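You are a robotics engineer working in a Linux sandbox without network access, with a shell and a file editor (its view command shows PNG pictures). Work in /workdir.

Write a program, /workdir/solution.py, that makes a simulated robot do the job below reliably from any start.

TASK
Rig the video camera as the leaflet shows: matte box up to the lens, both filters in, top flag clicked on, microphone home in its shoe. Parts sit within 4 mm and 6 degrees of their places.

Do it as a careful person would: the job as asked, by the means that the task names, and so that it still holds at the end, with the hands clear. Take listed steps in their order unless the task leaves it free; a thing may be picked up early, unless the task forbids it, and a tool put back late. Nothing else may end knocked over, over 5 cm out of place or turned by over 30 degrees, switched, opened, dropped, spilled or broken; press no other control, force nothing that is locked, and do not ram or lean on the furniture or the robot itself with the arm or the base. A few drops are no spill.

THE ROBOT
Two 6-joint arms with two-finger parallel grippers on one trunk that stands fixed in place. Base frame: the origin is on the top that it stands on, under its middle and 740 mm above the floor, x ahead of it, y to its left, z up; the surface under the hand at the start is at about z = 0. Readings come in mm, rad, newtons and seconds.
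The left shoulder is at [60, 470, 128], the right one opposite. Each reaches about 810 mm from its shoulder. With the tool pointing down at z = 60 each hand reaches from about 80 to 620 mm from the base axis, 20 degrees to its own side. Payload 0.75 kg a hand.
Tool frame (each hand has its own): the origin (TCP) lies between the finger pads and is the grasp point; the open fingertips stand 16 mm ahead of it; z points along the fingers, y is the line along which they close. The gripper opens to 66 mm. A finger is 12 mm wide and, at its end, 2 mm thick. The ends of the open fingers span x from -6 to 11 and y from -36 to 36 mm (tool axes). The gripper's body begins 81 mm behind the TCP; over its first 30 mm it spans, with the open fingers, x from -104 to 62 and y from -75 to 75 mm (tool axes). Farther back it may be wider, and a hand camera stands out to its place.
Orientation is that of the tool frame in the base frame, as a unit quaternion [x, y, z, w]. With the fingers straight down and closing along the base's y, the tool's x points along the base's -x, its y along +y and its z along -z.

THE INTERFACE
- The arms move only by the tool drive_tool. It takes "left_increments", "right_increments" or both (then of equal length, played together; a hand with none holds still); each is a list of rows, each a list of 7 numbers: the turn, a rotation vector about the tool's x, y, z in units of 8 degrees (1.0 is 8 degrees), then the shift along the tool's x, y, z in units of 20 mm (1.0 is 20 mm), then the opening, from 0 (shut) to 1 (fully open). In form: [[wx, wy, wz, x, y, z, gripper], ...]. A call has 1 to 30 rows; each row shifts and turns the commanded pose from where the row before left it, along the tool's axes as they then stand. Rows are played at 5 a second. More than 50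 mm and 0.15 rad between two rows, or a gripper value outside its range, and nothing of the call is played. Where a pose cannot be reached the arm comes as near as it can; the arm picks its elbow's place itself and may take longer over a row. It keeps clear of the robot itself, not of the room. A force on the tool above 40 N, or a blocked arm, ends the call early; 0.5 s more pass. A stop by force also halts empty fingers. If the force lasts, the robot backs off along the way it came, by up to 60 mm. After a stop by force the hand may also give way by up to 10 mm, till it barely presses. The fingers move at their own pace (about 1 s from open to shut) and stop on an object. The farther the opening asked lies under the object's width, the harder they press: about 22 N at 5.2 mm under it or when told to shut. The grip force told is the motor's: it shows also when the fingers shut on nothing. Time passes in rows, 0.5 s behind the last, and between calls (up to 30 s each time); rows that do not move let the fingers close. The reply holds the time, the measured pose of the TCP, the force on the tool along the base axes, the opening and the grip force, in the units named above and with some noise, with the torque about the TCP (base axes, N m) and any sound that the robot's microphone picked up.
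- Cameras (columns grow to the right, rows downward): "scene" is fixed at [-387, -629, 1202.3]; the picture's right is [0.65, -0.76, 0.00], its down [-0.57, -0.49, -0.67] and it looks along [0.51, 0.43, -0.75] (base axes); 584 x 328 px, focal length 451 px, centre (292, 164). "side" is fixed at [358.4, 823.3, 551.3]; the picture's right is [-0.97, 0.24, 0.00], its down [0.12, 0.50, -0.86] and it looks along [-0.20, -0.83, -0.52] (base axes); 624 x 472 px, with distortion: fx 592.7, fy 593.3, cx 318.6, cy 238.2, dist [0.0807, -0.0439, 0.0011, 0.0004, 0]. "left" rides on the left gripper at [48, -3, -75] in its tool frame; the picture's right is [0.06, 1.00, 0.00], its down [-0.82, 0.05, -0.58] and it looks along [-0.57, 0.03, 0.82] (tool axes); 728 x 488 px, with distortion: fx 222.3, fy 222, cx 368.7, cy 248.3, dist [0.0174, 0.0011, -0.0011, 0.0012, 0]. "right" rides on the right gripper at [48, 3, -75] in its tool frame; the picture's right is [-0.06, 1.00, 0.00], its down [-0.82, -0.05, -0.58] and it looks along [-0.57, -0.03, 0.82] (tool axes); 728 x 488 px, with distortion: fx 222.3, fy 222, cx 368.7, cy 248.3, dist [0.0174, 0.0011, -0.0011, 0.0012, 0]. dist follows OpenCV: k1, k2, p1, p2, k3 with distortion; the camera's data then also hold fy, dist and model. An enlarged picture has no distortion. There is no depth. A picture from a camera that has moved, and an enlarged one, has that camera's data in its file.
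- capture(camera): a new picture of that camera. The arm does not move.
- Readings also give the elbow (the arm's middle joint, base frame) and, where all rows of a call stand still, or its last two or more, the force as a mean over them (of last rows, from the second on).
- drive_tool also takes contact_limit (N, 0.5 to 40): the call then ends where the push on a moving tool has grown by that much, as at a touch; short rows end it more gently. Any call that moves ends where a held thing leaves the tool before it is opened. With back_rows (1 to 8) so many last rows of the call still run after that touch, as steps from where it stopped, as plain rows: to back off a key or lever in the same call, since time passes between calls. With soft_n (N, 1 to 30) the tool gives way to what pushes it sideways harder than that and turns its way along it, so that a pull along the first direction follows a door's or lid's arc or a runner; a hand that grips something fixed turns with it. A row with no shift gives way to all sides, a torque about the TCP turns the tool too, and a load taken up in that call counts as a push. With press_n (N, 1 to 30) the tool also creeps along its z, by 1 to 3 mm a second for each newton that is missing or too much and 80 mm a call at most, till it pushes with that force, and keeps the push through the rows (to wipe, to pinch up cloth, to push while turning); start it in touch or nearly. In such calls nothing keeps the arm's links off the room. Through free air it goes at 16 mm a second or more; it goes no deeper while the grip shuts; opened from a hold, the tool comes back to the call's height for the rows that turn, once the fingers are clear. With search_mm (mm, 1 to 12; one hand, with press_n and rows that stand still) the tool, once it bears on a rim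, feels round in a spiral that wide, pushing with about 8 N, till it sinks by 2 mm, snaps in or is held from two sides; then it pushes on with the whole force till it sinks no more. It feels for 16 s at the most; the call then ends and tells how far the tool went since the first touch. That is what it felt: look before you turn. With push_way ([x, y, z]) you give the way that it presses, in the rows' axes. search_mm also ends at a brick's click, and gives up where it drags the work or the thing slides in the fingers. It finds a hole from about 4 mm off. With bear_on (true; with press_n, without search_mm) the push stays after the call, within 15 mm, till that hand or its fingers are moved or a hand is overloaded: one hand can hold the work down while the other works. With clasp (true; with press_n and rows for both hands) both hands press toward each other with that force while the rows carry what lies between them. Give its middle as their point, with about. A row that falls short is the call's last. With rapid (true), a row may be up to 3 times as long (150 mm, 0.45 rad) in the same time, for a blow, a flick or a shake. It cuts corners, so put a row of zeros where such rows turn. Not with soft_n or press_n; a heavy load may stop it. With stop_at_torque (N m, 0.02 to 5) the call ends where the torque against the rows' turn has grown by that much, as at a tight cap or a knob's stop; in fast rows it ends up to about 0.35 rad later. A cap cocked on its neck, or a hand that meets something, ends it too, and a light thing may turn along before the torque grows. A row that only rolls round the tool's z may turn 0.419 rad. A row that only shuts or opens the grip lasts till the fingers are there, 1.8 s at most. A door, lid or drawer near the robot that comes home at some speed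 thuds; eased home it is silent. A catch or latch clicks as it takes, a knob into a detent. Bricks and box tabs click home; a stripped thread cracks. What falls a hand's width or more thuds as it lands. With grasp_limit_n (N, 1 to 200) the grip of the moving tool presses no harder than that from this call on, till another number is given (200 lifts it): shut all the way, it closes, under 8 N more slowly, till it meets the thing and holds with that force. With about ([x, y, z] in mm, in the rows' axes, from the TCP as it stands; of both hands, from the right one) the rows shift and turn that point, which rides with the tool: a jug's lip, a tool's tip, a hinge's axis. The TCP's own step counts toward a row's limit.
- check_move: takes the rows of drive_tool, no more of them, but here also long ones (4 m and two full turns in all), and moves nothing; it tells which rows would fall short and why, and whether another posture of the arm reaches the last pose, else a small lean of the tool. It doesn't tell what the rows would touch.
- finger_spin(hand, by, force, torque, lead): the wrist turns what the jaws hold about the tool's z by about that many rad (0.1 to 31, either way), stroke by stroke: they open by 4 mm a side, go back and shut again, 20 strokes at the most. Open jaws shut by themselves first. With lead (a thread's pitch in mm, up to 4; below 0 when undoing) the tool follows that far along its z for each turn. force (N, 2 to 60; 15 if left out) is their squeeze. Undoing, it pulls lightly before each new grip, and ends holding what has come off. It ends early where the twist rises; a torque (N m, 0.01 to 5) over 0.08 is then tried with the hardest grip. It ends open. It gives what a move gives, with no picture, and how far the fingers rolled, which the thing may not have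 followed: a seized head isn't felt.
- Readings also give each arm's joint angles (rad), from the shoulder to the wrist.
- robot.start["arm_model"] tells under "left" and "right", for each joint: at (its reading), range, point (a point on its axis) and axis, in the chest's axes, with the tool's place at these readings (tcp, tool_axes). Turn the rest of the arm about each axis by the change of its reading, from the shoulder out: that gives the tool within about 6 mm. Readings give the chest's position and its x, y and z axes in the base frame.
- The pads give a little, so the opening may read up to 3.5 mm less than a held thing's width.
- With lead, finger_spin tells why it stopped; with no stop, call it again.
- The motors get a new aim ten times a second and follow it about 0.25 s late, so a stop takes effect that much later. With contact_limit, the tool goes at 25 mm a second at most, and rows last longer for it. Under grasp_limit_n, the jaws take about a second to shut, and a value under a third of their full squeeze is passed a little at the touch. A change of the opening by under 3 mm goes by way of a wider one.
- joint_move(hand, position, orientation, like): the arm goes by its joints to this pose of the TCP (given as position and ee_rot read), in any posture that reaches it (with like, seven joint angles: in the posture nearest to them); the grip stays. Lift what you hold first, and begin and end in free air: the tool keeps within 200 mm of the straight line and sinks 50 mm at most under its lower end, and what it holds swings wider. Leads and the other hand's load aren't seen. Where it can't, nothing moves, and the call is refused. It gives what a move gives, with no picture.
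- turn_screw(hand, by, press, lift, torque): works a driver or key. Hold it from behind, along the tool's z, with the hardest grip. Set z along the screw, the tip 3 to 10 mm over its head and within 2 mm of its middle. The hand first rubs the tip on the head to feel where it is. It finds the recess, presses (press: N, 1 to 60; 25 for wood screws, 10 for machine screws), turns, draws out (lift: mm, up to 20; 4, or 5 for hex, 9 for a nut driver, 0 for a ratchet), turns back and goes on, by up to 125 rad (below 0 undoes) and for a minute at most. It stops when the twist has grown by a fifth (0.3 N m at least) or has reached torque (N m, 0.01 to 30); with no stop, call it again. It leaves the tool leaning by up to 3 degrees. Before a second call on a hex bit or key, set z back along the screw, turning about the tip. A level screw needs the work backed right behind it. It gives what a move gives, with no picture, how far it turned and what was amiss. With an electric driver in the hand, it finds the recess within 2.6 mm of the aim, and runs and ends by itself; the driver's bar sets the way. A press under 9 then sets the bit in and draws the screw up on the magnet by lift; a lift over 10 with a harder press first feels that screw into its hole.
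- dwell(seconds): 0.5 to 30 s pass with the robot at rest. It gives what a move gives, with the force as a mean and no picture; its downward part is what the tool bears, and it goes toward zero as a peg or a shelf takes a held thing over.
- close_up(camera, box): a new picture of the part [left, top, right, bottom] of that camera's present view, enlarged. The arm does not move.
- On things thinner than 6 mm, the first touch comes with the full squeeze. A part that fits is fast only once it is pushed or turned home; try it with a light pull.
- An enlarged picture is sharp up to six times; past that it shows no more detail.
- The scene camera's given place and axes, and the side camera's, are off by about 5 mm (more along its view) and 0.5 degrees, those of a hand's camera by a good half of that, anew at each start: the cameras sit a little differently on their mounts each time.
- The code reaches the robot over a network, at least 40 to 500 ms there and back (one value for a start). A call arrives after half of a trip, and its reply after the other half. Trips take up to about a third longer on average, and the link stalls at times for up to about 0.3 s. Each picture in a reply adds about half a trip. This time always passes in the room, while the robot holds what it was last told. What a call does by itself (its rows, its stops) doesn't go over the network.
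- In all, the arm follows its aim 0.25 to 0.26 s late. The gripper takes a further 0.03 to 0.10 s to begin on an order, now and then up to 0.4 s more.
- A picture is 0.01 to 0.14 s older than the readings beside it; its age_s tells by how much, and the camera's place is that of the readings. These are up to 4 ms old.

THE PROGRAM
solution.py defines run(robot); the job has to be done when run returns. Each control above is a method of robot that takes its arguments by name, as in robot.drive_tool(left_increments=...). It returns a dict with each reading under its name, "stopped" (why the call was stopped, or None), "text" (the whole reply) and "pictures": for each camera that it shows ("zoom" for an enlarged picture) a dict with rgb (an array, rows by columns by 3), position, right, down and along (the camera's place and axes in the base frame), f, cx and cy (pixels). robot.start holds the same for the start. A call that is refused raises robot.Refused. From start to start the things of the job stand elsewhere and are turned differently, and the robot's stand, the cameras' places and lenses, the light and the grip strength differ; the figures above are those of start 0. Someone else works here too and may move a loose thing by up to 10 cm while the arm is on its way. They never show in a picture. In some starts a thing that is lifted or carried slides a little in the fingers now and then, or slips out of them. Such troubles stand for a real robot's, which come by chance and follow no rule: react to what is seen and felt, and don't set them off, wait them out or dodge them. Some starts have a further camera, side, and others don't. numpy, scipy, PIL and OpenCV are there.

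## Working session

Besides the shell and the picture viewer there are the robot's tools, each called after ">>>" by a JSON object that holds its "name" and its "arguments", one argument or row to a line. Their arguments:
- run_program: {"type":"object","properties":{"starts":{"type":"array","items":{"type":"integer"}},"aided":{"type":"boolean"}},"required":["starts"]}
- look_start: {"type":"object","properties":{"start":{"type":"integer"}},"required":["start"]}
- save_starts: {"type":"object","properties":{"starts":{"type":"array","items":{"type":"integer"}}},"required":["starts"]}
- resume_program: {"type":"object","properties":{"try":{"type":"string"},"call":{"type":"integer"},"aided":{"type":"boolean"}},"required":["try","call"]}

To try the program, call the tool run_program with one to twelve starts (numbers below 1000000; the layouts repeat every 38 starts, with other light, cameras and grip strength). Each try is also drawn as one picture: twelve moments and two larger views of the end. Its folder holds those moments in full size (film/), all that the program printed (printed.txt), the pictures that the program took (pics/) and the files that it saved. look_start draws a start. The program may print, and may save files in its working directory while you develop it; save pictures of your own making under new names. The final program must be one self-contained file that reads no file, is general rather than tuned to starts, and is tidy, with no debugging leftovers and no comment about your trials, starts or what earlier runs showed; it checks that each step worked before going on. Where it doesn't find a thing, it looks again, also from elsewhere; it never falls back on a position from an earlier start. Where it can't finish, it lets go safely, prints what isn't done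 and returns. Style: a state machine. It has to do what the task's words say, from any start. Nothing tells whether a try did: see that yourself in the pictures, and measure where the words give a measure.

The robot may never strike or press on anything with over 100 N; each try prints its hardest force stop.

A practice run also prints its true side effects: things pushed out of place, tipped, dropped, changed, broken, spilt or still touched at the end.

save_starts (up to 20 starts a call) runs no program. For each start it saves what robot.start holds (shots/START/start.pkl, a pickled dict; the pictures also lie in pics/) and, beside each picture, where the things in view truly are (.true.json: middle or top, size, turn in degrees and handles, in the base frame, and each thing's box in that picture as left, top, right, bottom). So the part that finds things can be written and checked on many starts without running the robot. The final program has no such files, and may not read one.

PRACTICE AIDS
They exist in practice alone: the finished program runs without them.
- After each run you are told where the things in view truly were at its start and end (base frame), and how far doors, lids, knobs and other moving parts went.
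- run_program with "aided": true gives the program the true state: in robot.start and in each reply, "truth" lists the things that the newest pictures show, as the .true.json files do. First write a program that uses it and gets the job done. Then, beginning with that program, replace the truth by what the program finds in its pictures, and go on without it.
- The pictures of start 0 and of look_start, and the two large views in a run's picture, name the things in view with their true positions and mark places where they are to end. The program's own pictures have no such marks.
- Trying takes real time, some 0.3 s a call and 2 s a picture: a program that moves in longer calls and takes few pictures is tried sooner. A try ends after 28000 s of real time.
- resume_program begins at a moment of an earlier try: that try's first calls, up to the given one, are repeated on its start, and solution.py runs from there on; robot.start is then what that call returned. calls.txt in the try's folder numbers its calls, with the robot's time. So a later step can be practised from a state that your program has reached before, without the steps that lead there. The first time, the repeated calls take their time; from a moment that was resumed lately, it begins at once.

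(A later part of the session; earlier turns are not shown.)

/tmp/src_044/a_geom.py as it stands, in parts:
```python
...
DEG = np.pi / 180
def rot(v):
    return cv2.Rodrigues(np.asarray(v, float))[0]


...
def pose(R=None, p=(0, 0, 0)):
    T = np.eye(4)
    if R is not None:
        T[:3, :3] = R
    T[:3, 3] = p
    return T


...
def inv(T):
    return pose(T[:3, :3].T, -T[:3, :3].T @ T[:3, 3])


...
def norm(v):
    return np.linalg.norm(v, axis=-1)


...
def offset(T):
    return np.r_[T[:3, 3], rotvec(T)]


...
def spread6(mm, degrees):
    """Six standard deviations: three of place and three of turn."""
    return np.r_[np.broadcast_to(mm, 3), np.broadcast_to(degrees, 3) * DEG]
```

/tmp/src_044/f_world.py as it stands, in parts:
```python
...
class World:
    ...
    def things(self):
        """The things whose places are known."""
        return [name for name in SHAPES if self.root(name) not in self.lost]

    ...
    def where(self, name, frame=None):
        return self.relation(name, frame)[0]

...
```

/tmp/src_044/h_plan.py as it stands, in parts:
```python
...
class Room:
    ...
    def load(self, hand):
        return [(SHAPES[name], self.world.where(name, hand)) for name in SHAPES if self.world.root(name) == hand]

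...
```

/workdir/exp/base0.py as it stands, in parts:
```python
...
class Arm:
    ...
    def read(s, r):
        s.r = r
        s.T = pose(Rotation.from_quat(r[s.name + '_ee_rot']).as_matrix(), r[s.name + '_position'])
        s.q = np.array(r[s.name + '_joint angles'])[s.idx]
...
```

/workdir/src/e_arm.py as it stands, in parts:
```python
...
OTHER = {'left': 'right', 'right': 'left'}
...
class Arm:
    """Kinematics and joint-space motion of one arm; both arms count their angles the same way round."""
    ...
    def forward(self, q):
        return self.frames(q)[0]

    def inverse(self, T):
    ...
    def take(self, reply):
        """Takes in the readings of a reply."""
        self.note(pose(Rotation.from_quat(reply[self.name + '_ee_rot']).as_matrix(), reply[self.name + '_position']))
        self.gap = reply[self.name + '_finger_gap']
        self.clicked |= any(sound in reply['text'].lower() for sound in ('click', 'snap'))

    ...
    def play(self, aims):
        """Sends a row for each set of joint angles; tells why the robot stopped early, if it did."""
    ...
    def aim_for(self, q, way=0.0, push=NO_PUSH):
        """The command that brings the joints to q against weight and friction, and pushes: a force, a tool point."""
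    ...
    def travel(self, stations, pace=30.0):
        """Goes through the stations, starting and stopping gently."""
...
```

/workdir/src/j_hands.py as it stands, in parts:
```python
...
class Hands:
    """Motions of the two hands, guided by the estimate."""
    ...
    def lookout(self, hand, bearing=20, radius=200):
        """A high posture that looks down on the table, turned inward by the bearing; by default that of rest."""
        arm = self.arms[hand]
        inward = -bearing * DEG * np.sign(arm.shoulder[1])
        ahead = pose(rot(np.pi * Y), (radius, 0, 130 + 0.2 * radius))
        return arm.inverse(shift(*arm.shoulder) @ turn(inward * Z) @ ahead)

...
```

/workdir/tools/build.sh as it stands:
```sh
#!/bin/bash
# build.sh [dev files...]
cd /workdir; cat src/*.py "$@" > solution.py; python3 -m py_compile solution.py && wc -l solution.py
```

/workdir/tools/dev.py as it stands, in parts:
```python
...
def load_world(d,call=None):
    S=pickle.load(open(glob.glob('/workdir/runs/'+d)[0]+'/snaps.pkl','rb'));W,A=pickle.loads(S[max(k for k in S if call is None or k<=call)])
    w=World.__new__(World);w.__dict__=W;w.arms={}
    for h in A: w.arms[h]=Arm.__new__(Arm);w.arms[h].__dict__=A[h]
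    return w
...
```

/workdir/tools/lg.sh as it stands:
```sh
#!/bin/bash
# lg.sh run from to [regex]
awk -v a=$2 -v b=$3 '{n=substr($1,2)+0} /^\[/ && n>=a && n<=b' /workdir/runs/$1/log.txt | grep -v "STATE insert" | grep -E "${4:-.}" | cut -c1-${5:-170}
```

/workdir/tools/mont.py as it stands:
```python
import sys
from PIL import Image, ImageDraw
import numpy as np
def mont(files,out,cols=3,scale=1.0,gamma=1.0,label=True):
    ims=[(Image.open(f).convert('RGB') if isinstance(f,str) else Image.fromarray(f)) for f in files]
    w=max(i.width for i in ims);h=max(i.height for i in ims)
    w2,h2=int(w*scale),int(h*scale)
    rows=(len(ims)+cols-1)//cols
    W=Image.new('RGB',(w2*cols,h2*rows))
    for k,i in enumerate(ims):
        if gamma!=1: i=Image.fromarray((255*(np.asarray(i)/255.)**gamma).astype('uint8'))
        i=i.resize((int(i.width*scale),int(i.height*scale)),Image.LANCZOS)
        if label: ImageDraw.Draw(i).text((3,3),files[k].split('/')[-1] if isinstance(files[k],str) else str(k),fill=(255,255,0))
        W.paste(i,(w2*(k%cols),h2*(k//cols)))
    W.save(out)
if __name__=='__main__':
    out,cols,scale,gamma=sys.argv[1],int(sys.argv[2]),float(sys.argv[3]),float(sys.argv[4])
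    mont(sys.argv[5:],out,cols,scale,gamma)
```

>>> {"name": "run_program", "arguments": {
  "starts": [209,162,164,168,176,179]
}}

```text
start 209: the program ran to its end; ended at 2141 s after 1025 calls; force stops 1, the hardest at 40 N; side effects: none; picture: runs/047_start209/film.png
truly, at the start (base frame, mm): matte box middle [368.0, -227.0, 75.0], turned -23.0 degrees; red filter middle [499.0, 191.0, 61.0], turned -105.0 degrees; blue filter middle [511.0, 238.0, 61.0], turned -105.0 degrees; orange microphone middle [105.0, 313.0, 22.0], turned -135.0 degrees; top flag middle [335.0, -458.0, 8.0], turned 92.0 degrees; video camera middle [318.0, -30.0, 88.0], turned -90.0 degrees; leaflet middle [564.0, -239.0, 133.0], turned -100.0 degrees; filter stand middle [505.0, 214.0, 15.0], turned -105.0 degrees
truly, at the end (base frame, mm): matte box middle [318.0, -117.0, 97.0], turned -90.0 degrees; red filter middle [318.0, -98.0, 136.0], turned -90.0 degrees; blue filter middle [319.0, -111.0, 136.0], turned -90.0 degrees; orange microphone middle [318.0, 34.0, 190.0], turned -90.0 degrees; top flag middle [318.0, -161.0, 172.0], turned -90.0 degrees; leaflet middle [564.0, -239.0, 133.0], turned -100.0 degrees; filter stand middle [504.0, 215.0, 15.0], turned -105.0 degrees
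twice blue
insert: box d1.7
insert: red d4.9
insert: blue d4.5
insert: blue d5.1
  [329] +Z0(159,-153,49) ? r26 lean24 >fit
  [347] -X0(168,-207,4) ? r26 lean54 >set_down+Z0(160,-160,53)
  [370] +Z1(163,-154,55) ? r26 lean25 >fit
  [388] -X0(171,-208,4) ? r26 lean54 >set_down+Z0(160,-160,53)
  [409] -X0(97,-272,4) ? r26 lean2 >set_down+Z0(240,-260,53)
  [433] +Z1(241,-258,53) ? r26 lean24 >fit
  [444] +Z5(248,-267,54) ? r26 lean31 >fit
  [457] +X0(218,-243,4) ? r26 lean22 >fit
insert: flag d4.0
insert: mic d-5.4
insert: the microphone does not go in
  [910] +Z1(221,186,21) ? l23 lean7 >fit
The video camera is rigged.
box b0 0.1>-0.1; red b0 -0.3>1.0; RELOC; RELOC; RELOC; RELOC; RELOC; blue b0 0.4>0.6; RELOC; flag b0 0.9>2.4; flag b0 0.6>-0.6; mic b3 -0.6>0.4

start 162: the program ran to its end; ended at 1479 s after 635 calls; force stops 0; side effects: none; picture: runs/047_start162/film.png
truly, at the start (base frame, mm): matte box middle [227.0, -352.0, 75.0], turned 13.0 degrees; red filter middle [397.0, 148.0, 61.0], turned -54.0 degrees; blue filter middle [369.0, 187.0, 61.0], turned -54.0 degrees; orange microphone middle [270.0, 287.0, 22.0], turned -177.0 degrees; top flag middle [19.0, -290.0, 8.0], turned -147.0 degrees; video camera middle [268.0, -80.0, 88.0], turned -90.0 degrees; filter stand middle [383.0, 167.0, 15.0], turned -54.0 degrees; leaflet middle [530.0, -322.0, 133.0], turned -87.0 degrees
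truly, at the end (base frame, mm): matte box middle [268.0, -168.0, 97.0], turned -90.0 degrees; red filter middle [268.0, -148.0, 136.0], turned -90.0 degrees; blue filter middle [268.0, -162.0, 136.0], turned -90.0 degrees; orange microphone middle [268.0, -16.0, 190.0], turned -90.0 degrees; top flag middle [268.0, -212.0, 172.0], turned -90.0 degrees; leaflet middle [530.0, -322.0, 133.0], turned -87.0 degrees; filter stand middle [382.0, 169.0, 15.0], turned -54.0 degrees; video camera middle [268.0, -80.0, 88.0], turned -90.0 degrees
twice red
insert: box d3.6
insert: red d6.4
lift: the red filter is no longer in the hand
  [210] -X0(113,2,4) ? r0 lean15 >drag-X0(113,-88,4)
  [230] -X0(112,-77,4) ? r26 lean50 >set_down+Z0(100,-140,53)
  [254] +Z0(100,-138,52) ? r26 lean0 >fit
insert: red d4.9
insert: blue d3.2
insert: flag d3.2
insert: mic d2.1
The video camera is rigged.
box b0 0.1>0.4; red b0 -0.1>0.1; blue b0 1.5>2.0; flag b0 -0.7>0.7; mic b0 0.7>1.5

start 164: the program ran to its end; ended at 970 s after 542 calls; force stops 0; side effects: none; picture: runs/047_start164/film.png
truly, at the start (base frame, mm): matte box middle [66.0, -213.0, 75.0], turned 151.0 degrees; red filter middle [280.0, 183.0, 61.0], turned -75.0 degrees; blue filter middle [267.0, 229.0, 61.0], turned -75.0 degrees; orange microphone middle [123.0, 119.0, 22.0], turned 128.0 degrees; top flag middle [237.0, -319.0, 8.0], turned 100.0 degrees; video camera middle [268.0, -80.0, 88.0], turned -90.0 degrees; filter stand middle [274.0, 206.0, 15.0], turned -75.0 degrees; leaflet middle [536.0, -272.0, 133.0], turned -91.0 degrees
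truly, at the end (base frame, mm): matte box middle [268.0, -168.0, 97.0], turned -89.0 degrees; red filter middle [268.0, -148.0, 136.0], turned -89.0 degrees; blue filter middle [268.0, -161.0, 136.0], turned -89.0 degrees; orange microphone middle [268.0, -17.0, 190.0], turned -90.0 degrees; top flag middle [269.0, -211.0, 172.0], turned -89.0 degrees; filter stand middle [274.0, 205.0, 15.0], turned -74.0 degrees; leaflet middle [536.0, -272.0, 133.0], turned -91.0 degrees; video camera middle [268.0, -80.0, 88.0], turned -90.0 degrees
twice flag
insert: box d1.9
insert: red d4.4
insert: blue d5.7
insert: flag d3.9
insert: mic d4.9
The video camera is rigged.
box b0 0.3>0.0; red b0 1.2>0.9; blue b0 -0.3>0.7; flag b0 -0.8>-1.0; flag b0 1.2>2.0; flag b0 -0.1>0.4; mic b0 0.4>0.7

start 168: the program ran to its end; ended at 1287 s after 598 calls; force stops 0; side effects: none; picture: runs/047_start168/film.png
truly, at the start (base frame, mm): matte box middle [64.0, -135.0, 75.0], turned 157.0 degrees; red filter middle [268.0, 301.0, 61.0], turned -67.0 degrees; blue filter middle [249.0, 346.0, 61.0], turned -67.0 degrees; orange microphone middle [133.0, 335.0, 22.0], turned -80.0 degrees; top flag middle [164.0, -140.0, 8.0], turned -1.0 degrees; filter stand middle [258.0, 324.0, 15.0], turned -67.0 degrees; video camera middle [118.0, 70.0, 88.0], turned -90.0 degrees
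truly, at the end (base frame, mm): matte box middle [118.0, -17.0, 97.0], turned -90.0 degrees; red filter middle [118.0, 2.0, 136.0], turned -90.0 degrees; blue filter middle [118.0, -11.0, 136.0], turned -90.0 degrees; orange microphone middle [118.0, 134.0, 190.0], turned -90.0 degrees; top flag middle [118.0, -61.0, 172.0], turned -90.0 degrees; filter stand middle [255.0, 326.0, 15.0], turned -68.0 degrees; video camera middle [118.0, 70.0, 88.0], turned -90.0 degrees
twice mic
insert: box d3.4
insert: red d3.6
insert: blue d2.0
insert: flag d2.5
insert: mic d-2.5
insert: mic d-4.6
  [505] +Z0(359,440,23) ? l23 lean0 >fit
The video camera is rigged.
box b0 -0.1>0.3; red b0 1.0>1.2; blue b0 0.8>1.0; flag b0 0.3>1.4; RELOC; mic b2 1.4>0.3

start 176: the program ran to its end; ended at 2351 s after 1181 calls; force stops 0; side effects: none; picture: runs/047_start176/film.png
truly, at the start (base frame, mm): matte box middle [371.0, -160.0, 75.0], turned 62.0 degrees; red filter middle [515.0, 289.0, 61.0], turned -105.0 degrees; blue filter middle [527.0, 336.0, 61.0], turned -105.0 degrees; orange microphone middle [473.0, 166.0, 22.0], turned 35.0 degrees; top flag middle [135.0, -320.0, 8.0], turned -179.0 degrees; video camera middle [318.0, 70.0, 88.0], turned -90.0 degrees; filter stand middle [521.0, 312.0, 15.0], turned -105.0 degrees
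truly, at the end (base frame, mm): matte box middle [318.0, -17.0, 97.0], turned -90.0 degrees; red filter middle [318.0, 2.0, 136.0], turned -90.0 degrees; blue filter middle [318.0, -10.0, 136.0], turned -90.0 degrees; orange microphone middle [319.0, 133.0, 190.0], turned -90.0 degrees; top flag middle [319.0, -61.0, 172.0], turned -89.0 degrees; video camera middle [318.0, 70.0, 88.0], turned -90.0 degrees; filter stand middle [522.0, 312.0, 15.0], turned -106.0 degrees
twice mic
insert: box d-3.0
insert: red d5.2
carry: the left arm was stopped on its way (stopped in row 10 (left hand): the held thing left the tool; the commanded pose is now the measured one)
  [279] -X0(653,150,4) ? l0 lean45 >drag-X0(570,184,4)
  [303] -X0(608,172,4) ? l26 lean46 >set_down-X0(160,160,4)
  [327] -X1(161,155,2) ? l26 lean25 >fit
  [357] -X1(108,212,4) ? l26 lean30 >fit
insert: blue d10.8
insert: flag d6.2
insert: mic d4.5
insert: mic d-3.9
  [1096] +Z0(186,155,21) ? l23 lean0 >fit
The video camera is rigged.
box b0 0.6>0.4; red b0 0.2>0.9; RELOC; blue b0 0.1>0.6; flag b0 1.8>0.2; flag b0 -0.2>0.4; flag b0 0.0>0.7; flag b0 -0.3>0.7; flag b0 0.2>-0.5; flag b0 0.6>0.1; flag b0 -0.2>0.7; flag b0 -0.7>0.6; flag b0 0.1>-0.0; flag b0 -0.0>0.7; mic b2 0.7>0.9

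start 179: the program ran to its end; ended at 1217 s after 683 calls; force stops 0; side effects: none; picture: runs/047_start179/film.png
truly, at the start (base frame, mm): matte box middle [306.0, -266.0, 75.0], turned -72.0 degrees; red filter middle [343.0, 164.0, 61.0], turned -68.0 degrees; blue filter middle [325.0, 208.0, 61.0], turned -68.0 degrees; orange microphone middle [464.0, 103.0, 22.0], turned -149.0 degrees; top flag middle [74.0, -255.0, 8.0], turned 177.0 degrees; video camera middle [318.0, -30.0, 88.0], turned -90.0 degrees; filter stand middle [334.0, 186.0, 15.0], turned -68.0 degrees; leaflet middle [600.0, -169.0, 133.0], turned -90.0 degrees
truly, at the end (base frame, mm): matte box middle [320.0, -122.0, 97.0], turned -83.0 degrees; red filter middle [317.0, -103.0, 136.0], turned -83.0 degrees; blue filter middle [319.0, -116.0, 136.0], turned -83.0 degrees; orange microphone middle [301.0, 27.0, 190.0], turned -83.0 degrees; top flag middle [325.0, -166.0, 172.0], turned -83.0 degrees; filter stand middle [329.0, 188.0, 15.0], turned -68.0 degrees
twice red
insert: box d1.9
insert: red d7.5
insert: red d9.9
set_down: the left arm was stopped on its way (stopped in row 8 (left hand): the held thing left the tool; the commanded pose is now the measured one)
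  [272] +X0(47,-101,4) ? r26 lean22 >fit
insert: blue d-2.8
insert: flag d2.9
insert: mic d-3.2
The video camera is rigged.
box b0 0.4>0.3; box b0 0.2>0.1; red b0 0.0>0.8; blue b2 0.5>0.6; flag b0 0.3>0.5; mic b0 0.5>0.4
```

```bash
cd /workdir && grep -n "SETBACK\|40 N (" runs/047_start209/log.txt | cut -c1-170 | head -20; tools/lg.sh 047_start209 600 1100 "err.*|trim|SETBACK|STATE (obs|seat|carry|rel)|PLAN" 75 | awk '/observe mic/{f=1} f' | cut -d'|' -f1 | head -75 | paste - - 
```

```text
55:[72 118s] SETBACK box d1.7
183:[165 307s] SETBACK red d4.9
345:[266 500s] SETBACK blue d4.5
405:[307 564s] SETBACK blue d5.1
690:[542 1173s] REPLY stopped in row 11 (right hand): the force on the tool passed its limit at 40 N (the readings are from after the stop); the commanded pose is now the
763:[583 1252s] SETBACK flag d4.0
922:[682 1438s] SETBACK mic d-5.4
1277:[898 1867s] SETBACK the microphone does not go in
[659 1390s] STATE observe mic left gap 21.70 (2.5 -0.5 -0.3 	[662 1400s]  err d-17.8 (-47.8 -4.3 18.0 
[665 1405s]  err d-5.8 (-35.8 -3.7 3.9 	[670 1415s]  trim (-2.3 -3.7 1.4 
[674 1424s]  err d-0.3 (-30.3 -0.8 0.8 	[677 1428s]  err d-7.5 (-37.5 -2.5 0.7 
[682 1438s]  trim (-4.0 -2.5 -1.8 	[682 1438s] SETBACK mic d-5.4
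[686 1449s] STATE carry mic left gap 21.70 (2.5 -0.4 -0.5 	[696 1458s] STATE observe mic left gap 21.70 (2.4 -0.5 -0.3 
[699 1466s]  err d-19.4 (-49.4 -1.4 16.8 	[702 1471s]  err d-8.8 (-38.8 -2.2 1.9 
[707 1481s]  trim (-5.3 -2.2 -0.6 	[711 1490s]  err d0.6 (-29.4 -1.3 1.7 
[714 1493s]  err d-7.5 (-37.5 -3.0 0.8 	[717 1500s]  trim (-4.0 -3.0 -1.7 
[722 1511s]  err d1.8 (-28.2 -1.6 0.6 	[726 1521s]  err d2.0 (-28.0 -1.4 0.5 
[729 1524s]  err d-1.8 (-31.8 -2.5 0.1 	[734 1536s]  err d0.4 (-29.6 -1.9 1.0 
[737 1539s]  err d-6.7 (-36.7 -1.1 0.5 	[742 1549s]  trim (-3.2 -1.1 -2.0 
[747 1560s]  err d-0.2 (-30.2 -2.4 1.9 	[750 1564s]  err d-5.6 (-35.6 -3.2 0.1 
[755 1574s]  trim (-2.1 -2.2 -2.2 	[760 1586s]  err d0.0 (-30.0 -4.0 0.8 
[763 1589s]  err d-7.5 (-37.5 -0.1 0.3 	[768 1600s]  trim (-4.0 -0.9 -1.6 
[773 1612s]  err d-0.2 (-30.2 -2.9 0.2 	[776 1615s]  err d-7.1 (-37.1 -3.4 0.3 
[781 1626s]  trim (-3.6 -3.1 -3.2 	[786 1637s]  err d-0.6 (-30.6 -4.7 0.4 
[789 1641s]  err d-7.0 (-37.0 -3.7 0.3 	[794 1651s]  trim (-3.5 -3.2 -1.3 
[799 1663s]  err d-0.8 (-30.8 -5.2 0.5 	[802 1667s]  err d-4.2 (-34.2 -3.2 0.2 
[807 1677s]  trim (-0.7 -4.2 -2.7 	[812 1690s]  err d-0.5 (-30.5 -3.8 0.5 
[815 1694s]  err d-9.1 (-39.1 -6.1 0.5 	[820 1704s]  trim (-5.6 -5.1 -2.3 
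[825 1716s]  err d-0.3 (-30.3 -4.7 0.9 	[828 1720s]  err d-3.7 (-33.7 -4.9 0.2 
[833 1731s]  trim (-0.2 -5.3 -1.4 	[838 1743s]  err d0.2 (-29.8 -4.5 0.2 
[841 1747s]  err d-8.5 (-38.5 -1.9 1.7 	[846 1758s]  trim (-5.0 -2.2 -1.7 
[851 1771s]  err d-0.4 (-30.4 -4.3 0.9 	[854 1774s]  err d-7.8 (-37.8 -5.0 0.2 
[859 1785s]  trim (-4.3 -4.1 -1.8 	[864 1797s]  err d0.2 (-29.8 -5.7 0.1 
[867 1801s]  err d-5.1 (-35.1 -4.8 0.3 	[872 1812s]  trim (-1.6 -5.8 -2.0 
[877 1825s]  err d-0.9 (-30.9 -5.0 0.8 	[880 1829s]  err d-8.9 (-38.9 -2.8 1.4 
[885 1840s]  trim (-5.4 -2.3 -2.0 	[890 1853s]  err d-0.3 (-30.3 -6.3 0.0 
[893 1857s]  err d-4.3 (-34.3 -6.0 0.3 	[898 1867s]  trim (-0.8 -5.9 -1.2 
[898 1867s] SETBACK the microphone does not go in	[910 1903s] PLAN [910] +Z1(221,186,21) ? l23 lean7 >fit
[921 1925s]  trim (-6.0 -0.5 3.3 	[925 1932s] STATE carry mic left gap 21.10 (-4.0 -0.6 2.5 
[935 1944s] STATE observe mic left gap 21.10 (-3.8 -0.7 2.6 	[938 1952s]  err d-21.2 (-51.2 -0.4 13.4 
[941 1958s]  err d-6.2 (-36.2 0.8 0.8 	[946 1969s]  trim (-2.7 0.8 -1.7 
[951 1979s]  err d1.7 (-28.3 -1.2 0.0 	[955 1989s]  err d2.1 (-27.9 0.0 0.0 
[958 1992s]  err d0.2 (-29.8 0.9 0.2 	[963 2004s]  err d1.0 (-29.0 0.2 0.1 
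[966 2008s]  err d-8.2 (-38.2 -0.7 0.0 	[971 2019s]  trim (-4.7 -0.7 -2.5 
[976 2030s]  err d1.3 (-28.7 -1.5 0.1 	[981 2041s]  err d2.3 (-27.7 -0.4 -0.0 
[984 2045s]  err d-0.0 (-30.0 1.2 0.5 	
```

```bash
cd /workdir && python3 - <<'EOF'
exec(open('tools/dev.py').read())
S=pickle.load(open('runs/047_start179/snaps.pkl','rb'));last=None
for k in sorted(S):
    w=load_world('047_start179',k)
    if 'rig' in w.things():
        T=w.where('rig');v=np.r_[T[:2,3],np.arctan2(T[1,0],T[0,0])/DEG]
        if last is None or abs(v-last).max()>1.5: print(k,v);last=v
EOF
grep "SETBACK\|PLAN" runs/047_start179/log.txt | cut -c1-150
```

```text
36 [318.3  -28.32 -89.58]
55 [316.62 -29.5  -89.78]
231 [316.33 -32.76 -86.9 ]
239 [307.76 -34.49 -82.68]
475 [308.48 -36.06 -82.86]
[37 40s] PLAN [37] +Z0(306,-269,74) ? r56 lean0 >fit
[71 96s] SETBACK box d1.9
[132 211s] PLAN [132] +Z0(342,164,61) ? l26 lean40 >fit
[166 269s] SETBACK red d7.5
[196 319s] SETBACK red d9.9
[215 363s] SETBACK the left arm was stopped on its way (stopped in row 8 (left hand): the held thing left the tool; the commanded pose is now the meas
[240 430s] PLAN [240] +Z0(318,-123,96) ? r56 lean0 >fit
[272 504s] PLAN [272] +X0(47,-101,4) ? r26 lean22 >fit
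[347 642s] PLAN [347] +Z0(322,210,61) ? l26 lean60 >fit
[394 718s] SETBACK blue d-2.8
[482 875s] PLAN [482] +Z0(73,-256,7) ? r42 lean0 >fit
[527 944s] SETBACK flag d2.9
[583 1040s] PLAN [583] +Z0(464,104,22) ? l23 lean15 >fit
[627 1115s] SETBACK mic d-3.2
```

```bash
cd /workdir && cat > tools/joints.py <<'EOF'
exec(open('/workdir/tools/dev.py').read())
run,a,b,h=sys.argv[1],int(sys.argv[2]),int(sys.argv[3]),sys.argv[4]
S0,calls,fits=pickle.load(open(f'runs/{run}/log.pkl','rb'))
S=pickle.load(open(f'runs/{run}/snaps.pkl','rb'));k0=max(k for k in S if k<=a)
w=load_world(run,k0);arm=w.arms[h];T=arm.aim;arm.learnt[:]=0;q0=arm.q.copy()
f=lambda v:' '.join('%5.1f'%x for x in v*1e3)
print('q',arm.q,arm.aim_known)
for k in range(k0+1,b):
    n,kw,r=calls[k-1]
    if n=='joint_move' and kw['hand']==h: T=pose(Rotation.from_quat(kw['orientation']).as_matrix(),kw['position'])
    if n=='drive_tool' and h+'_increments' in kw:
        Ts=[]
        for row in kw[h+'_increments']:
            T=T@pose(rot(np.array(row[:3])*8*DEG),np.array(row[3:6])*20);Ts.append(T)
        qp=arm.q.copy();arm.take(r);g=arm.aim_for(arm.q)
        if k>=a: print(k,'%2d'%len(Ts),'dq',f(arm.q-qp),'| lead',f(arm.inverse(Ts[max(-2,-len(Ts))])-g),'| last',f(arm.inverse(Ts[-1])-g),np.round(r[h+'_wrist_force']))
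EOF
python3 tools/joints.py 047_start209 696 770 left
```

```text
q [-0.82  0.33  1.18 -0.33  1.65  0.76] True
700 16 dq -18.1  38.7 -10.4  -2.3 -29.3 -17.5 | lead  -8.4  23.4 -29.5   2.7   5.1 -16.4 | last  -4.2  13.2 -23.0   2.7   7.6 -12.9 [-6.  7. -5.]
703  6 dq  -1.0   2.2  -2.9   0.3  -5.1   2.6 | lead  -5.6  16.9 -20.1   1.3   8.3 -14.9 | last  -1.4   6.8 -13.6   1.3   8.3 -11.4 [ 2. -4.  1.]
704  5 dq   0.3   0.1   6.7  -3.6 -12.8   0.6 | lead  -0.9   2.9 -20.4   3.6  12.8 -19.1 | last  -0.9   2.9 -12.6   3.6  12.8 -14.3 [ 4. -5.  1.]
705  5 dq   0.0  -0.1  -6.2  -4.5   8.5  -9.8 | lead  -0.7  18.5 -23.0   4.5   9.2 -11.7 | last  -0.7   7.3 -14.4   4.5   6.7  -6.1 [ 1. -1.  1.]
706  5 dq   0.6  -6.0  10.7   2.6  -9.8   4.6 | lead  -1.3  -2.6 -18.5   5.8  12.7 -10.5 | last  -1.3   9.0 -18.5   3.8  12.7 -10.5 [ 3. -4.  1.]
707  5 dq   0.2   7.0  -6.8  -0.8  12.5   2.4 | lead  -0.8  19.1 -27.4   2.5   7.8  -8.3 | last  -0.8   8.6 -18.2   2.5   4.3  -8.3 [-6.  7. -4.]
708 10 dq  -7.8  21.7 -33.5   6.0   6.7 -12.2 | lead  -8.6  20.8 -24.4   7.6  13.0 -19.2 | last  -4.2   9.8 -14.7   5.1   9.4 -13.6 [ 3. -3.  1.]
709 26 dq  -5.6   0.2  -6.0   1.9   1.5  -9.6 | lead   1.4   0.8 -23.1   4.5  13.8 -13.9 | last  -3.0  11.8 -13.4   1.9  10.2  -8.4 [-1.  2. -0.]
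712  7 dq   7.8 -15.4  27.3   1.5   3.7  12.1 | lead   4.6  -2.6  -9.1   6.0   3.7  -6.2 | last   0.2   8.3 -18.8   3.4   3.7 -11.8 [-6.  6. -5.]
715  6 dq   1.9   3.3  -7.8  -1.8   3.7   6.2 | lead  -0.6  17.4 -21.3   3.9   0.9  -8.6 | last  -0.6   6.5 -11.6   3.9   0.9  -8.6 [-3.  3. -3.]
716  5 dq  -0.8   2.0  -4.8  -3.3 -10.1  -2.6 | lead   0.2   4.6 -16.1   5.0   5.1 -18.0 | last   0.2   4.6  -6.1   5.0   8.7 -12.5 [ 3. -4.  1.]
717  5 dq   2.3  -0.7   1.2   1.6   5.9  -1.4 | lead   3.9   7.2  -8.8  -0.0   9.0  -6.0 | last  -0.5   7.2  -8.8  -0.0   6.6  -6.0 [ 1. -2.  2.]
718  9 dq  -4.0  11.1 -10.7   0.3  -7.5  -2.7 | lead -10.5  18.9 -19.6   7.2   6.4 -24.3 | last  -6.0   7.9  -9.7   4.6   8.9 -18.3 [ 2. -1.  2.]
719 30 dq  -8.7   3.0  -6.1   1.7   2.2  -9.5 | lead  -7.6  -4.7 -14.9   3.5   9.0  -8.6 | last  -7.8  -4.9 -15.6   3.5   9.8  -9.1 [ 6. -6. -1.]
720  3 dq  -0.4   0.1  -0.5   0.1  -2.1  -3.0 | lead  -7.3  -5.0 -15.0   3.3  12.0  -6.1 | last  -2.9   5.9  -5.2   0.8   9.4 -12.1 [ 5. -5.  2.]
723  6 dq  -1.5   0.9  -1.0   3.9  -0.6  -4.1 | lead  -6.6  18.9 -19.1   5.4  13.1 -19.1 | last  -2.1   7.9  -9.2   2.8  10.5 -13.1 [ 6. -6.  4.]
724 30 dq   2.2  -1.2   3.5  -5.9  -1.9   2.6 | lead -10.1  -1.4 -23.6   6.9  15.0  -8.4 | last  -5.7   9.5 -13.7   4.3  12.4 -14.4 [ 8. -8.  8.]
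727  6 dq   3.0 -14.6  22.6  -0.0  -5.5  -0.5 | lead   3.3   1.8  -7.8  11.5  16.9 -14.4 | last  -1.2  12.7 -17.7   8.9  14.3  -8.4 [ 6. -5.  6.]
730  8 dq  -2.8   3.2  -6.7   5.4   8.8  -4.6 | lead  -5.4  26.6 -31.2   6.3  13.4 -13.3 | last  -1.0  15.7 -21.4   3.8  10.8  -7.3 [-5.  7. -4.]
731 30 dq  -0.4   4.6  -9.6  -1.2  -1.3  11.8 | lead  -7.3   3.3 -27.1   3.3  13.0  -9.9 | last  -7.3   3.3 -27.1   3.3  13.0  -9.9 [ 2. -1. -3.]
732  2 dq   0.5   0.1   0.3  -1.8  -2.3   0.9 | lead  -7.8   3.3 -27.4   5.1  15.3 -10.8 | last  -3.4  14.2 -17.5   2.6  12.7 -16.8 [ 2. -2.  0.]
735  7 dq  11.7 -10.9  20.6  -0.7   2.4   0.0 | lead   0.8  -4.1  -8.1   9.4  14.4 -14.4 | last  -3.7   6.8 -17.9   6.8  11.8  -8.4 [ 3. -4.  0.]
738  6 dq   0.9  -0.1   0.3  -2.0   2.4   3.3 | lead  -7.7  17.4 -25.2   4.7   6.3  -9.1 | last  -3.2   6.5 -15.4   4.7   6.3  -9.1 [-4.  3. -3.]
739  5 dq  -1.4  -0.5  -1.0   0.5  -5.9   5.1 | lead  -6.1   7.1 -24.1   1.2  11.4 -12.5 | last  -1.2   7.1 -13.8   1.2  11.4 -12.5 [ 5. -6.  2.]
740  5 dq   0.9  -3.3   7.3  -4.0  -5.9   1.0 | lead  -2.1  -4.1 -15.3   5.7  11.4  -8.3 | last  -2.1   6.8 -15.3   5.7  11.4  -8.3 [ 6. -7.  2.]
741  5 dq   0.2  -4.1   3.6   2.3  -1.0   1.8 | lead  -1.5  -4.2 -11.6   5.2   6.5  -9.1 | last  -1.5   6.6 -11.6   2.7   6.5  -9.1 [ 2. -3.  1.]
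742  5 dq   0.2   1.9  -0.4  -4.0  -3.3   2.4 | lead  -1.5   4.7 -21.2   6.0   8.7  -9.7 | last  -1.5   4.7 -10.7   6.0   8.7  -9.7 [ 4. -5.  1.]
743  9 dq  -9.2  14.0 -21.4   5.7   7.6 -15.8 | lead  -8.4  22.9 -27.6  10.4  12.6 -17.9 | last  -3.6  11.9 -17.1   7.7  10.0 -11.8 [-2.  3. -1.]
744 30 dq  -0.6  -2.8   4.7   0.3  -4.5   9.1 | lead  -4.1  26.6 -33.1   8.3  14.2 -17.1 | last  -3.4  27.8 -35.1   8.3  15.3 -16.7 [-8.  9. -3.]
745  6 dq  -2.9   1.4  -9.7   4.1   7.5  -3.9 | lead  -9.7   5.6 -28.5   4.2  10.1 -13.0 | last  -4.8  16.4 -18.0   1.5   7.5 -19.1 [-1.  2.  1.]
748  6 dq   6.7 -13.8  28.5  -2.5  -5.6  -0.1 | lead   3.4  -1.9 -10.1  10.4  11.9 -18.5 | last  -1.4   8.9 -20.6   7.8  11.9 -12.4 [ 5. -6.  2.]
751  6 dq   0.3  -0.3  -3.3   0.4   2.7   6.4 | lead  -1.1  18.4 -24.1   4.6   5.3 -12.1 | last  -1.1   7.6 -13.6   4.6   5.3 -12.1 [ 2. -3.  1.]
752  5 dq   0.5   0.1   3.5   0.0  -7.9  -1.9 | lead  -1.7   6.7 -26.5   8.7  13.3 -20.8 | last  -1.7   6.7 -16.0   6.0  13.3 -14.8 [ 6. -8.  4.]
753  5 dq  -0.6  -1.2   1.5   2.2  -0.5  -1.9 | lead  -0.6   8.0 -28.1   7.5  17.6 -19.9 | last  -0.6   8.0 -17.6   4.5  15.0 -13.4 [ 7. -9.  5.]
754  5 dq   3.5  -2.1   1.9   0.0   0.8   0.4 | lead   1.9   8.9 -27.5   3.3  17.4  -8.4 | last  -2.9   8.9 -17.0   3.3  14.0  -8.4 [ 7. -7.  3.]
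755  5 dq   0.2   1.5  -0.8  -0.2   3.9   2.5 | lead  -1.8   5.4 -23.5   3.5  15.7 -10.5 | last  -1.8   5.4 -13.0   3.5  11.8 -10.5 [ 3. -5.  1.]
756 10 dq  -8.5  15.6 -26.3   3.4  10.8 -17.6 | lead  -9.5  22.3 -24.0   7.2   9.0 -15.5 | last  -4.9  11.3 -13.5   4.1   4.7  -8.7 [ 2. -1.  1.]
757 30 dq  -3.1  -5.4  10.4  -5.2 -16.9   7.4 | lead  -4.9  27.6 -16.2   7.5  13.8 -11.7 | last  -4.6  27.9 -14.2   7.5  11.7 -10.7 [ 2. -3.  9.]
758  9 dq  -2.9   4.9 -11.4   3.5  12.8   2.7 | lead  -9.2   3.8 -27.6   4.0   8.9 -12.1 | last  -4.7  14.7 -17.1   0.9   4.7 -18.9 [ 3. -1.  4.]
761  7 dq  16.4  -6.7  12.0   2.0   1.3  -1.5 | lead  -0.5  -4.0 -24.8   7.5  15.0 -15.2 | last  -5.1   7.0 -14.3   4.3  10.8  -8.4 [ 6. -6.  3.]
764  6 dq  -0.6  -2.4   5.4  -1.4 -10.1   7.2 | lead  -8.4   3.7 -20.4   5.4   7.2 -10.9 | last  -3.8   3.7  -9.9   5.4  11.5 -10.9 [  9. -10.   6.]
765  5 dq  -2.6  -3.0   2.4  -0.5   4.3   0.8 | lead  -6.1  -4.9 -10.4   3.7   3.6  -8.9 | last  -1.3   6.0 -10.4   3.7   3.6  -8.9 [ 5. -4.  1.]
766  5 dq   5.4  -1.4   1.3  -3.9   1.6   5.0 | lead  -0.4   8.0 -23.5   7.2   6.4 -13.0 | last  -5.1   8.0 -13.0   7.2   6.4 -13.0 [ 5. -5.  1.]
767  5 dq  -0.6  -1.1   6.5  -1.9  -6.3  -4.4 | lead  -2.2   7.7 -27.2   5.2  14.3 -16.9 | last  -2.2   7.7 -16.7   5.2  14.3 -10.2 [ 9. -9.  5.]
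768  5 dq   0.1  -0.3   0.1  -0.0   0.2   0.1 | lead  -2.9   6.9 -24.5   3.3   7.8  -8.1 | last  -2.9   6.9 -14.0   3.3   7.8  -8.1 [ 0. -1. -1.]
769 10 dq  -7.5  15.1 -24.7   2.1   4.5 -11.2 | lead -10.9  23.5 -25.8  10.6  12.1 -18.6 | last  -6.7  12.4 -15.3   7.5   8.6 -11.7 [ 5. -4.  3.]
```

```bash
cd /workdir && cat > tools/drift.py <<'EOF'
exec(open('/workdir/tools/dev.py').read())
for run in sys.argv[2:]:
  h=sys.argv[1]
  S0,calls,fits=pickle.load(open(f'runs/{run}/log.pkl','rb'))
  w=load_world(run,0);arm=w.arms[h];T=arm.aim;arm.learnt[:]=0;home=Hands(w,None).lookout(h)
  f=lambda v:' '.join('%5.1f'%x for x in v*1e3);rows=0
  print(run)
  for k in range(1,len(calls)+1):
    n,kw,r=calls[k-1]
    if n=='joint_move' and kw['hand']==h: T=pose(Rotation.from_quat(kw['orientation']).as_matrix(),kw['position']);print(k,'anchor');rows=0
    if n=='drive_tool' and h+'_increments' in kw:
        for row in kw[h+'_increments']:
            T=T@pose(rot(np.array(row[:3])*8*DEG),np.array(row[3:6])*20);rows+=1
        arm.take(r);g=arm.aim_for(arm.q)
        if r['stopped'] or 'as far as' in r['text']: print(k,'stop');T=arm.forward(g)
        if abs(arm.q-home).max()<.05:
            d=offset(inv(arm.forward(g))@T);print(k,rows,f(arm.inverse(T)-g),'|',d[:3].round(1),(d[3:]/DEG).round(2))
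EOF
python3 tools/drift.py left 047_start209 044_start209 044_start210
```

```text
047_start209
1 anchor
2 15   1.4  -4.2   6.4   1.7   0.2   5.1 | [1.6 0.6 1. ] [-0.09  0.14  0.19]
12 33  -5.2  -1.1   2.5   0.0  -1.4  -7.8 | [ 0.2 -1.   0.5] [ 0.    0.   -0.15]
75 109   6.1  -1.8 -10.8  -0.6   4.4   3.1 | [-0.1  1.1 -3.5] [ 0.03 -0.47 -0.17]
126 181   6.7  -1.5 -11.7  -2.6   4.6   3.5 | [-0.2  0.8 -3.7] [ 0.14 -0.49 -0.15]
131 186  -1.5   2.6   3.4   3.0   0.6   1.2 | [0.1 0.3 1.5] [-0.17  0.38  0.11]
223 650  -5.6  -0.2  -3.0   0.5   9.8  -7.9 | [ 1.6 -1.  -0.9] [-0.02  0.38 -0.14]
224 651  -8.0  -0.4  -3.2   2.9   8.5 -11.7 | [ 1.4 -1.1 -1. ] [-0.15  0.29 -0.25]
225 656  -2.0   7.1  -7.8   0.9   5.2   1.0 | [-1.1 -0.2 -0.8] [-0.04  0.26  0.16]
326 1105 -15.9  -1.3  -2.3   3.7  12.1 -27.1 | [ 2.3 -2.6 -0.9] [-0.17  0.49 -0.69]
327 1107 -20.0  -4.0   1.8   3.5   6.9 -29.9 | [ 2.2 -3.4 -0.3] [-0.17  0.27 -0.62]
531 1148 -11.4  -8.4   6.7   5.9   4.9 -20.7 | [ 3.2 -1.2  0.2] [-0.31  0.18 -0.62]
589 1188  -6.2  -7.6   4.0   2.1   4.1 -20.4 | [ 2.6 -0.9 -0.4] [-0.11  0.03 -0.85]
620 1245  -5.8 -11.7   7.3   2.1   5.0 -16.1 | [ 3.9 -0.8 -0.3] [-0.11  0.03 -0.62]
625 1250 -12.7   0.6  -5.3   6.2   5.5 -15.5 | [ 0.3 -1.4 -1.4] [-0.33  0.06 -0.25]
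1025 3569 -26.3  -1.3 -14.1  -1.9  20.5 -31.1 | [ 2.5 -5.7 -4.4] [ 0.13  0.28 -0.26]
044_start209
1 anchor
2 15   1.0  -4.4   4.8   1.7   2.0  -1.1 | [1.7 0.5 0.5] [-0.09  0.14 -0.15]
12 33  -6.1  -1.2   1.5   2.4  -2.0  -6.1 | [ 0.  -0.7  0.2] [-0.13 -0.09 -0.04]
99 107   8.9  -2.9  -7.3  -4.6   1.3   5.2 | [-0.1  0.9 -2.7] [ 0.25 -0.51 -0.15]
104 112  -2.7   3.5   4.4  -1.5  -0.1  -1.1 | [-0.1 -0.8  2. ] [0.08 0.45 0.11]
168 461   7.8 -10.2  12.2  -7.1  -2.4   4.8 | [2.8 0.2 1.5] [ 0.39 -0.02 -0.07]
169 466  -2.0   1.2  -3.8   1.8  -0.5  -2.1 | [-0.8 -0.1 -0.8] [-0.1  -0.18 -0.03]
246 880   9.1 -11.8  14.9  -7.1   2.9   2.7 | [4.5 0.5 1.9] [ 0.38  0.35 -0.27]
247 881   8.9 -11.4  14.2  -7.1   3.1   2.4 | [4.3 0.4 1.8] [ 0.38  0.35 -0.27]
304 921   9.8  -5.2   7.8  -1.3   6.4  -5.4 | [3.1 1.7 1.2] [ 0.06  0.51 -0.85]
309 926   2.1   0.7  -4.6  -3.2   0.2  -0.7 | [-0.6 -0.2 -1.2] [ 0.17 -0.21 -0.12]
771 stop
792 stop
794 stop
796 stop
798 stop
800 stop
802 stop
804 stop
806 stop
808 stop
810 stop
812 stop
814 stop
817 stop
044_start210
1 anchor
2 7  -2.7  -7.9   8.0  -2.1  -0.3   6.3 | [ 2.3 -0.9  0.7] [ 0.12 -0.01  0.55]
11 27  16.1   0.2   3.0  -2.4  -1.6   2.7 | [0.  2.8 0.9] [ 0.12  0.09 -0.73]
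31 31  12.8   0.3   5.3  -3.6   1.9   6.9 | [1.  1.9 1.6] [ 0.18  0.43 -0.28]
38 49  -7.3  -1.4   4.4   0.0  -3.0  -9.8 | [ 0.2 -1.5  1. ] [ 0.01  0.   -0.15]
96 97   5.4 -10.7  12.1   0.9   5.1   3.0 | [4.4 1.3 1.3] [-0.06  0.37 -0.15]
164 143   5.6  -2.6   7.7  -1.1   0.9  -3.6 | [1.6 0.9 1.7] [ 0.05  0.34 -0.51]
191 191   1.1  -2.4   8.9   3.4  -1.9  -6.9 | [1.1 0.9 2.1] [-0.19  0.27 -0.51]
260 237   6.4  -3.6   8.4  -2.8  -1.1  -1.2 | [1.4 0.7 1.7] [ 0.15  0.21 -0.39]
313 279   7.0   0.3   5.6  -1.4   1.9  -6.2 | [1.  1.1 1.7] [ 0.07  0.45 -0.73]
319 284  -0.0   2.9  -4.8  -1.3  -2.5   1.6 | [-1.6 -0.3 -0.8] [ 0.07 -0.25  0.11]
378 603   1.3   5.1  -4.6  -1.2   8.2  -1.2 | [ 0.2  0.  -0.3] [ 0.06  0.5  -0.12]
```

```bash
cd /workdir && sed -n 700,703p runs/047_start209/calls.txt | cut -c1-250; cat > tools/drift2.py <<'EOF'
exec(open('/workdir/tools/dev.py').read())
def dead(a,b):
    def f(r):
        r=r.copy()
        if norm(r[:3])*8*DEG<a: r[:3]=0
        if norm(r[3:6])*20<b: r[3:6]=0
        return r
    return f
def both(a,b): return lambda r: r*(norm(r[:3])*8*DEG>=a or norm(r[3:6])*20>=b)
H={'id':lambda r:r,'r2':lambda r:r.round(2),'r3':lambda r:r.round(3),'f16':lambda r:np.float16(r).astype(float),'dr1':dead(1e-3,0),'dr.3':dead(3e-4,0),'dt.1':dead(0,.1),'dt.3':dead(0,.3),'b':both(.002,.2),'b2':both(.01,.5)}
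out={k:[] for k in H};N=[]
for run in [d[5:] for d in sorted(glob.glob('runs/04[347]_*'))]:
 S0,calls,fits=pickle.load(open(f'runs/{run}/log.pkl','rb'))
 for h in OTHER:
  w=load_world(run,0);arm=w.arms[h];T={k:arm.aim for k in H};arm.learnt[:]=0;home=Hands(w,None).lookout(h);rows=nc=0
  for k in range(1,len(calls)+1):
    n,kw,r=calls[k-1]
    if n=='joint_move' and kw['hand']==h: T={k:pose(Rotation.from_quat(kw['orientation']).as_matrix(),kw['position']) for k in H};rows=nc=0
    if n=='drive_tool' and h+'_increments' in kw:
        nc+=1
        for row in kw[h+'_increments']:
            rows+=1
            for key,f in H.items():
                v=f(np.array(row));T[key]=T[key]@pose(rot(v[:3]*8*DEG),v[3:6]*20)
        arm.take(r);g=arm.aim_for(arm.q)
        if r['stopped'] or 'as far as' in r['text']: rows=-10**6
        if abs(arm.q-home).max()<.05 and rows>0 and len(kw[h+'_increments'])<30:
            N.append((rows,nc))
            for key in H: out[key].append(offset(inv(arm.forward(g))@T[key])/spread6(1,1))
N=np.array(N)
for lo,hi in((0,150),(150,500),(500,1000),(1000,9999)):
    m=(N[:,0]>=lo)&(N[:,0]<hi);print(lo,hi,m.sum(),'mean',np.mean(np.array(out['id'])[m],0))
    for key in H: print('   ',key,np.std(np.array(out[key])[m],0))
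EOF
python3 tools/drift2.py
```

```text
700 1471.0 s drive_tool
701 1471.2 s close_up
702 1471.8 s close_up
703 1474.2 s drive_tool
0 150 247 mean [ 1.03  0.23  0.78  0.    0.12 -0.05]
    id [1.2  1.22 1.37 0.14 0.24 0.35]
    r2 [1.36 1.36 1.52 0.24 0.31 0.41]
    r3 [1.2  1.22 1.37 0.14 0.24 0.35]
    f16 [1.2  1.23 1.37 0.14 0.24 0.35]
    dr1 [1.2  1.22 1.38 0.14 0.24 0.35]
    dr.3 [1.2  1.22 1.37 0.14 0.24 0.35]
    dt.1 [1.2  1.22 1.37 0.14 0.24 0.35]
    dt.3 [1.2  1.22 1.37 0.14 0.24 0.35]
    b [1.2  1.22 1.37 0.14 0.24 0.35]
    b2 [1.21 1.23 1.38 0.14 0.24 0.35]
150 500 151 mean [ 1.18 -0.2   0.16  0.02  0.07  0.16]
    id [1.53 1.32 1.76 0.17 0.33 0.39]
    r2 [4.39 3.52 3.54 0.61 0.62 0.88]
    r3 [1.55 1.32 1.8  0.18 0.34 0.41]
    f16 [1.53 1.33 1.76 0.17 0.33 0.39]
    dr1 [3.01 2.25 2.86 0.41 0.5  0.66]
    dr.3 [1.57 1.41 1.78 0.18 0.33 0.4 ]
    dt.1 [1.53 1.32 1.76 0.17 0.33 0.39]
    dt.3 [1.57 1.27 1.82 0.17 0.33 0.39]
    b [1.53 1.31 1.76 0.17 0.33 0.39]
    b2 [2.21 1.39 2.6  0.23 0.42 0.4 ]
500 1000 201 mean [ 0.62 -0.12  0.18  0.02  0.08  0.09]
    id [1.92 1.77 2.07 0.19 0.34 0.45]
    r2 [6.29 5.26 5.67 0.91 1.01 1.19]
    r3 [1.95 1.75 2.14 0.22 0.34 0.47]
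    f16 [1.93 1.78 2.07 0.19 0.34 0.45]
    dr1 [4.34 3.22 4.3  0.58 0.55 0.94]
    dr.3 [1.96 2.03 2.13 0.22 0.34 0.46]
    dt.1 [1.92 1.77 2.07 0.19 0.34 0.45]
    dt.3 [2.   1.63 2.09 0.19 0.34 0.45]
    b [1.92 1.77 2.07 0.19 0.34 0.45]
    b2 [3.58 1.96 3.39 0.35 0.48 0.56]
1000 9999 129 mean [ 1.14 -0.37 -0.05  0.05  0.08  0.05]
    id [2.18 2.11 2.27 0.22 0.37 0.51]
    r2 [6.76 5.23 5.91 1.26 1.29 1.47]
    r3 [2.19 2.01 2.21 0.25 0.38 0.54]
    f16 [2.22 2.12 2.27 0.22 0.37 0.51]
    dr1 [6.47 3.97 7.41 0.59 1.07 1.25]
    dr.3 [2.22 2.1  2.33 0.28 0.37 0.47]
    dt.1 [2.18 2.11 2.27 0.22 0.37 0.51]
    dt.3 [2.2  2.15 2.18 0.22 0.37 0.51]
    b [2.18 2.11 2.27 0.22 0.37 0.5 ]
    b2 [5.48 3.43 4.17 0.68 0.49 0.81]
```

```bash
cd /workdir && cat > exp/drift.py <<'EOF'

def run(robot):
    np.set_printoptions(suppress=True,precision=2,linewidth=200)
    arm=Arm(robot,'left');rng=np.random.default_rng(0)
    q=np.array([-0.82,0.15,1.0,-0.33,1.65,0.76]);q0=arm.q.copy()
    arm.travel([q])
    def measure(label):
        out=[]
        for s in (1,-1):
            arm.travel([q+s*np.array([.04,-.04,.04,.04,.04,.04]),q]);out.append(offset(inv(arm.forward(q))@arm.reading)/spread6(1,1))
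        print(label,np.mean(out,0))
    measure('start');measure('again')
    a=arm.aim_for(q)
    for _ in range(40): arm.play([a])
    measure('40 zero calls')
    for _ in range(10): arm.play([a]*30)
    measure('300 zero rows')
    for _ in range(40): arm.play([a+rng.normal(0,.008,6)])
    measure('40 jitter calls')
    for k in range(2):
        for _ in range(10): arm.play([a+rng.normal(0,.008,6) for _ in range(30)])
        measure('300 jitter rows')
    for k in range(2):
        for _ in range(10): arm.play([a+rng.normal(0,.0005,6) for _ in range(30)])
        measure('300 tiny rows')
    for _ in range(5): arm.travel([q0,q])
    measure('10 travels')
    for s in (1,-1):
        arm.travel([q+s*np.array([.04,-.04,.04,.04,.04,.04]),q]);before=arm.q
        T=arm.aim;t=robot.dwell(seconds=.5)['t']
        r=robot.joint_move(hand='left',position=T[:3,3].tolist(),orientation=Rotation.from_matrix(T[:3,:3]).as_quat().tolist());arm.take(r)
        print('anchor',r['t']-t,(before-q)*1e3,(arm.q-q)*1e3)
    measure('anchored')
EOF
tools/build.sh exp/drift.py
```

```text
2447 solution.py
```

>>> {"name": "run_program", "arguments": {
  "starts": [209],
  "aided": true
}}

```text
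start 209: the program ran to its end; ended at 518 s after 170 calls; force stops 0; side effects: none; picture: runs/048_start209/film.png
truly, at the start (base frame, mm): matte box middle [368.0, -227.0, 75.0], turned -23.0 degrees; red filter middle [499.0, 191.0, 61.0], turned -105.0 degrees; blue filter middle [511.0, 238.0, 61.0], turned -105.0 degrees; orange microphone middle [105.0, 313.0, 22.0], turned -135.0 degrees; top flag middle [335.0, -458.0, 8.0], turned 92.0 degrees; video camera middle [318.0, -30.0, 88.0], turned -90.0 degrees; leaflet middle [564.0, -239.0, 133.0], turned -100.0 degrees; filter stand middle [505.0, 214.0, 15.0], turned -105.0 degrees
truly, at the end (base frame, mm): matte box middle [368.0, -227.0, 75.0], turned -23.0 degrees; red filter middle [499.0, 191.0, 61.0], turned -105.0 degrees; blue filter middle [511.0, 238.0, 61.0], turned -105.0 degrees; orange microphone middle [105.0, 313.0, 22.0], turned -135.0 degrees; top flag middle [335.0, -458.0, 8.0], turned 92.0 degrees; video camera middle [318.0, -30.0, 88.0], turned -90.0 degrees; leaflet middle [564.0, -239.0, 133.0], turned -100.0 degrees; filter stand middle [505.0, 214.0, 15.0], turned -105.0 degrees
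start [ 0.52 -0.06 -0.57  0.08 -0.09  0.12]
again [ 0.66 -0.02 -0.42 -0.   -0.06 -0.06]
40 zero calls [ 0.43 -1.32 -1.06 -0.05 -0.   -0.1 ]
300 zero rows [ 0.24  0.35 -0.98  0.05 -0.05 -0.2 ]
40 jitter calls [-0.33  0.22 -0.31 -0.14 -0.17 -0.12]
300 jitter rows [ 0.16 -0.6  -1.52 -0.15  0.01 -0.2 ]
300 jitter rows [ 0.12 -0.8  -1.34 -0.22  0.   -0.14]
300 tiny rows [ 0.35 -1.99 -2.21 -0.12 -0.17 -0.04]
300 tiny rows [ 1.03 -2.15 -2.16 -0.11 -0.08  0.  ]
10 travels [-0.09 -2.15 -1.82 -0.06 -0.13  0.03]
anchor 0.9000000000000341 [  4.2  -21.2   12.92   2.86   1.18   3.69] [  4.81 -15.29  12.28   0.84  -3.77   5.43]
anchor 0.8999999999999773 [-0.44  4.31  3.89 -3.88 -2.29  2.05] [-0.5   1.74  6.28 -4.   -0.19  1.59]
anchored [ 0.35 -0.3  -0.66 -0.08 -0.09  0.12]
```

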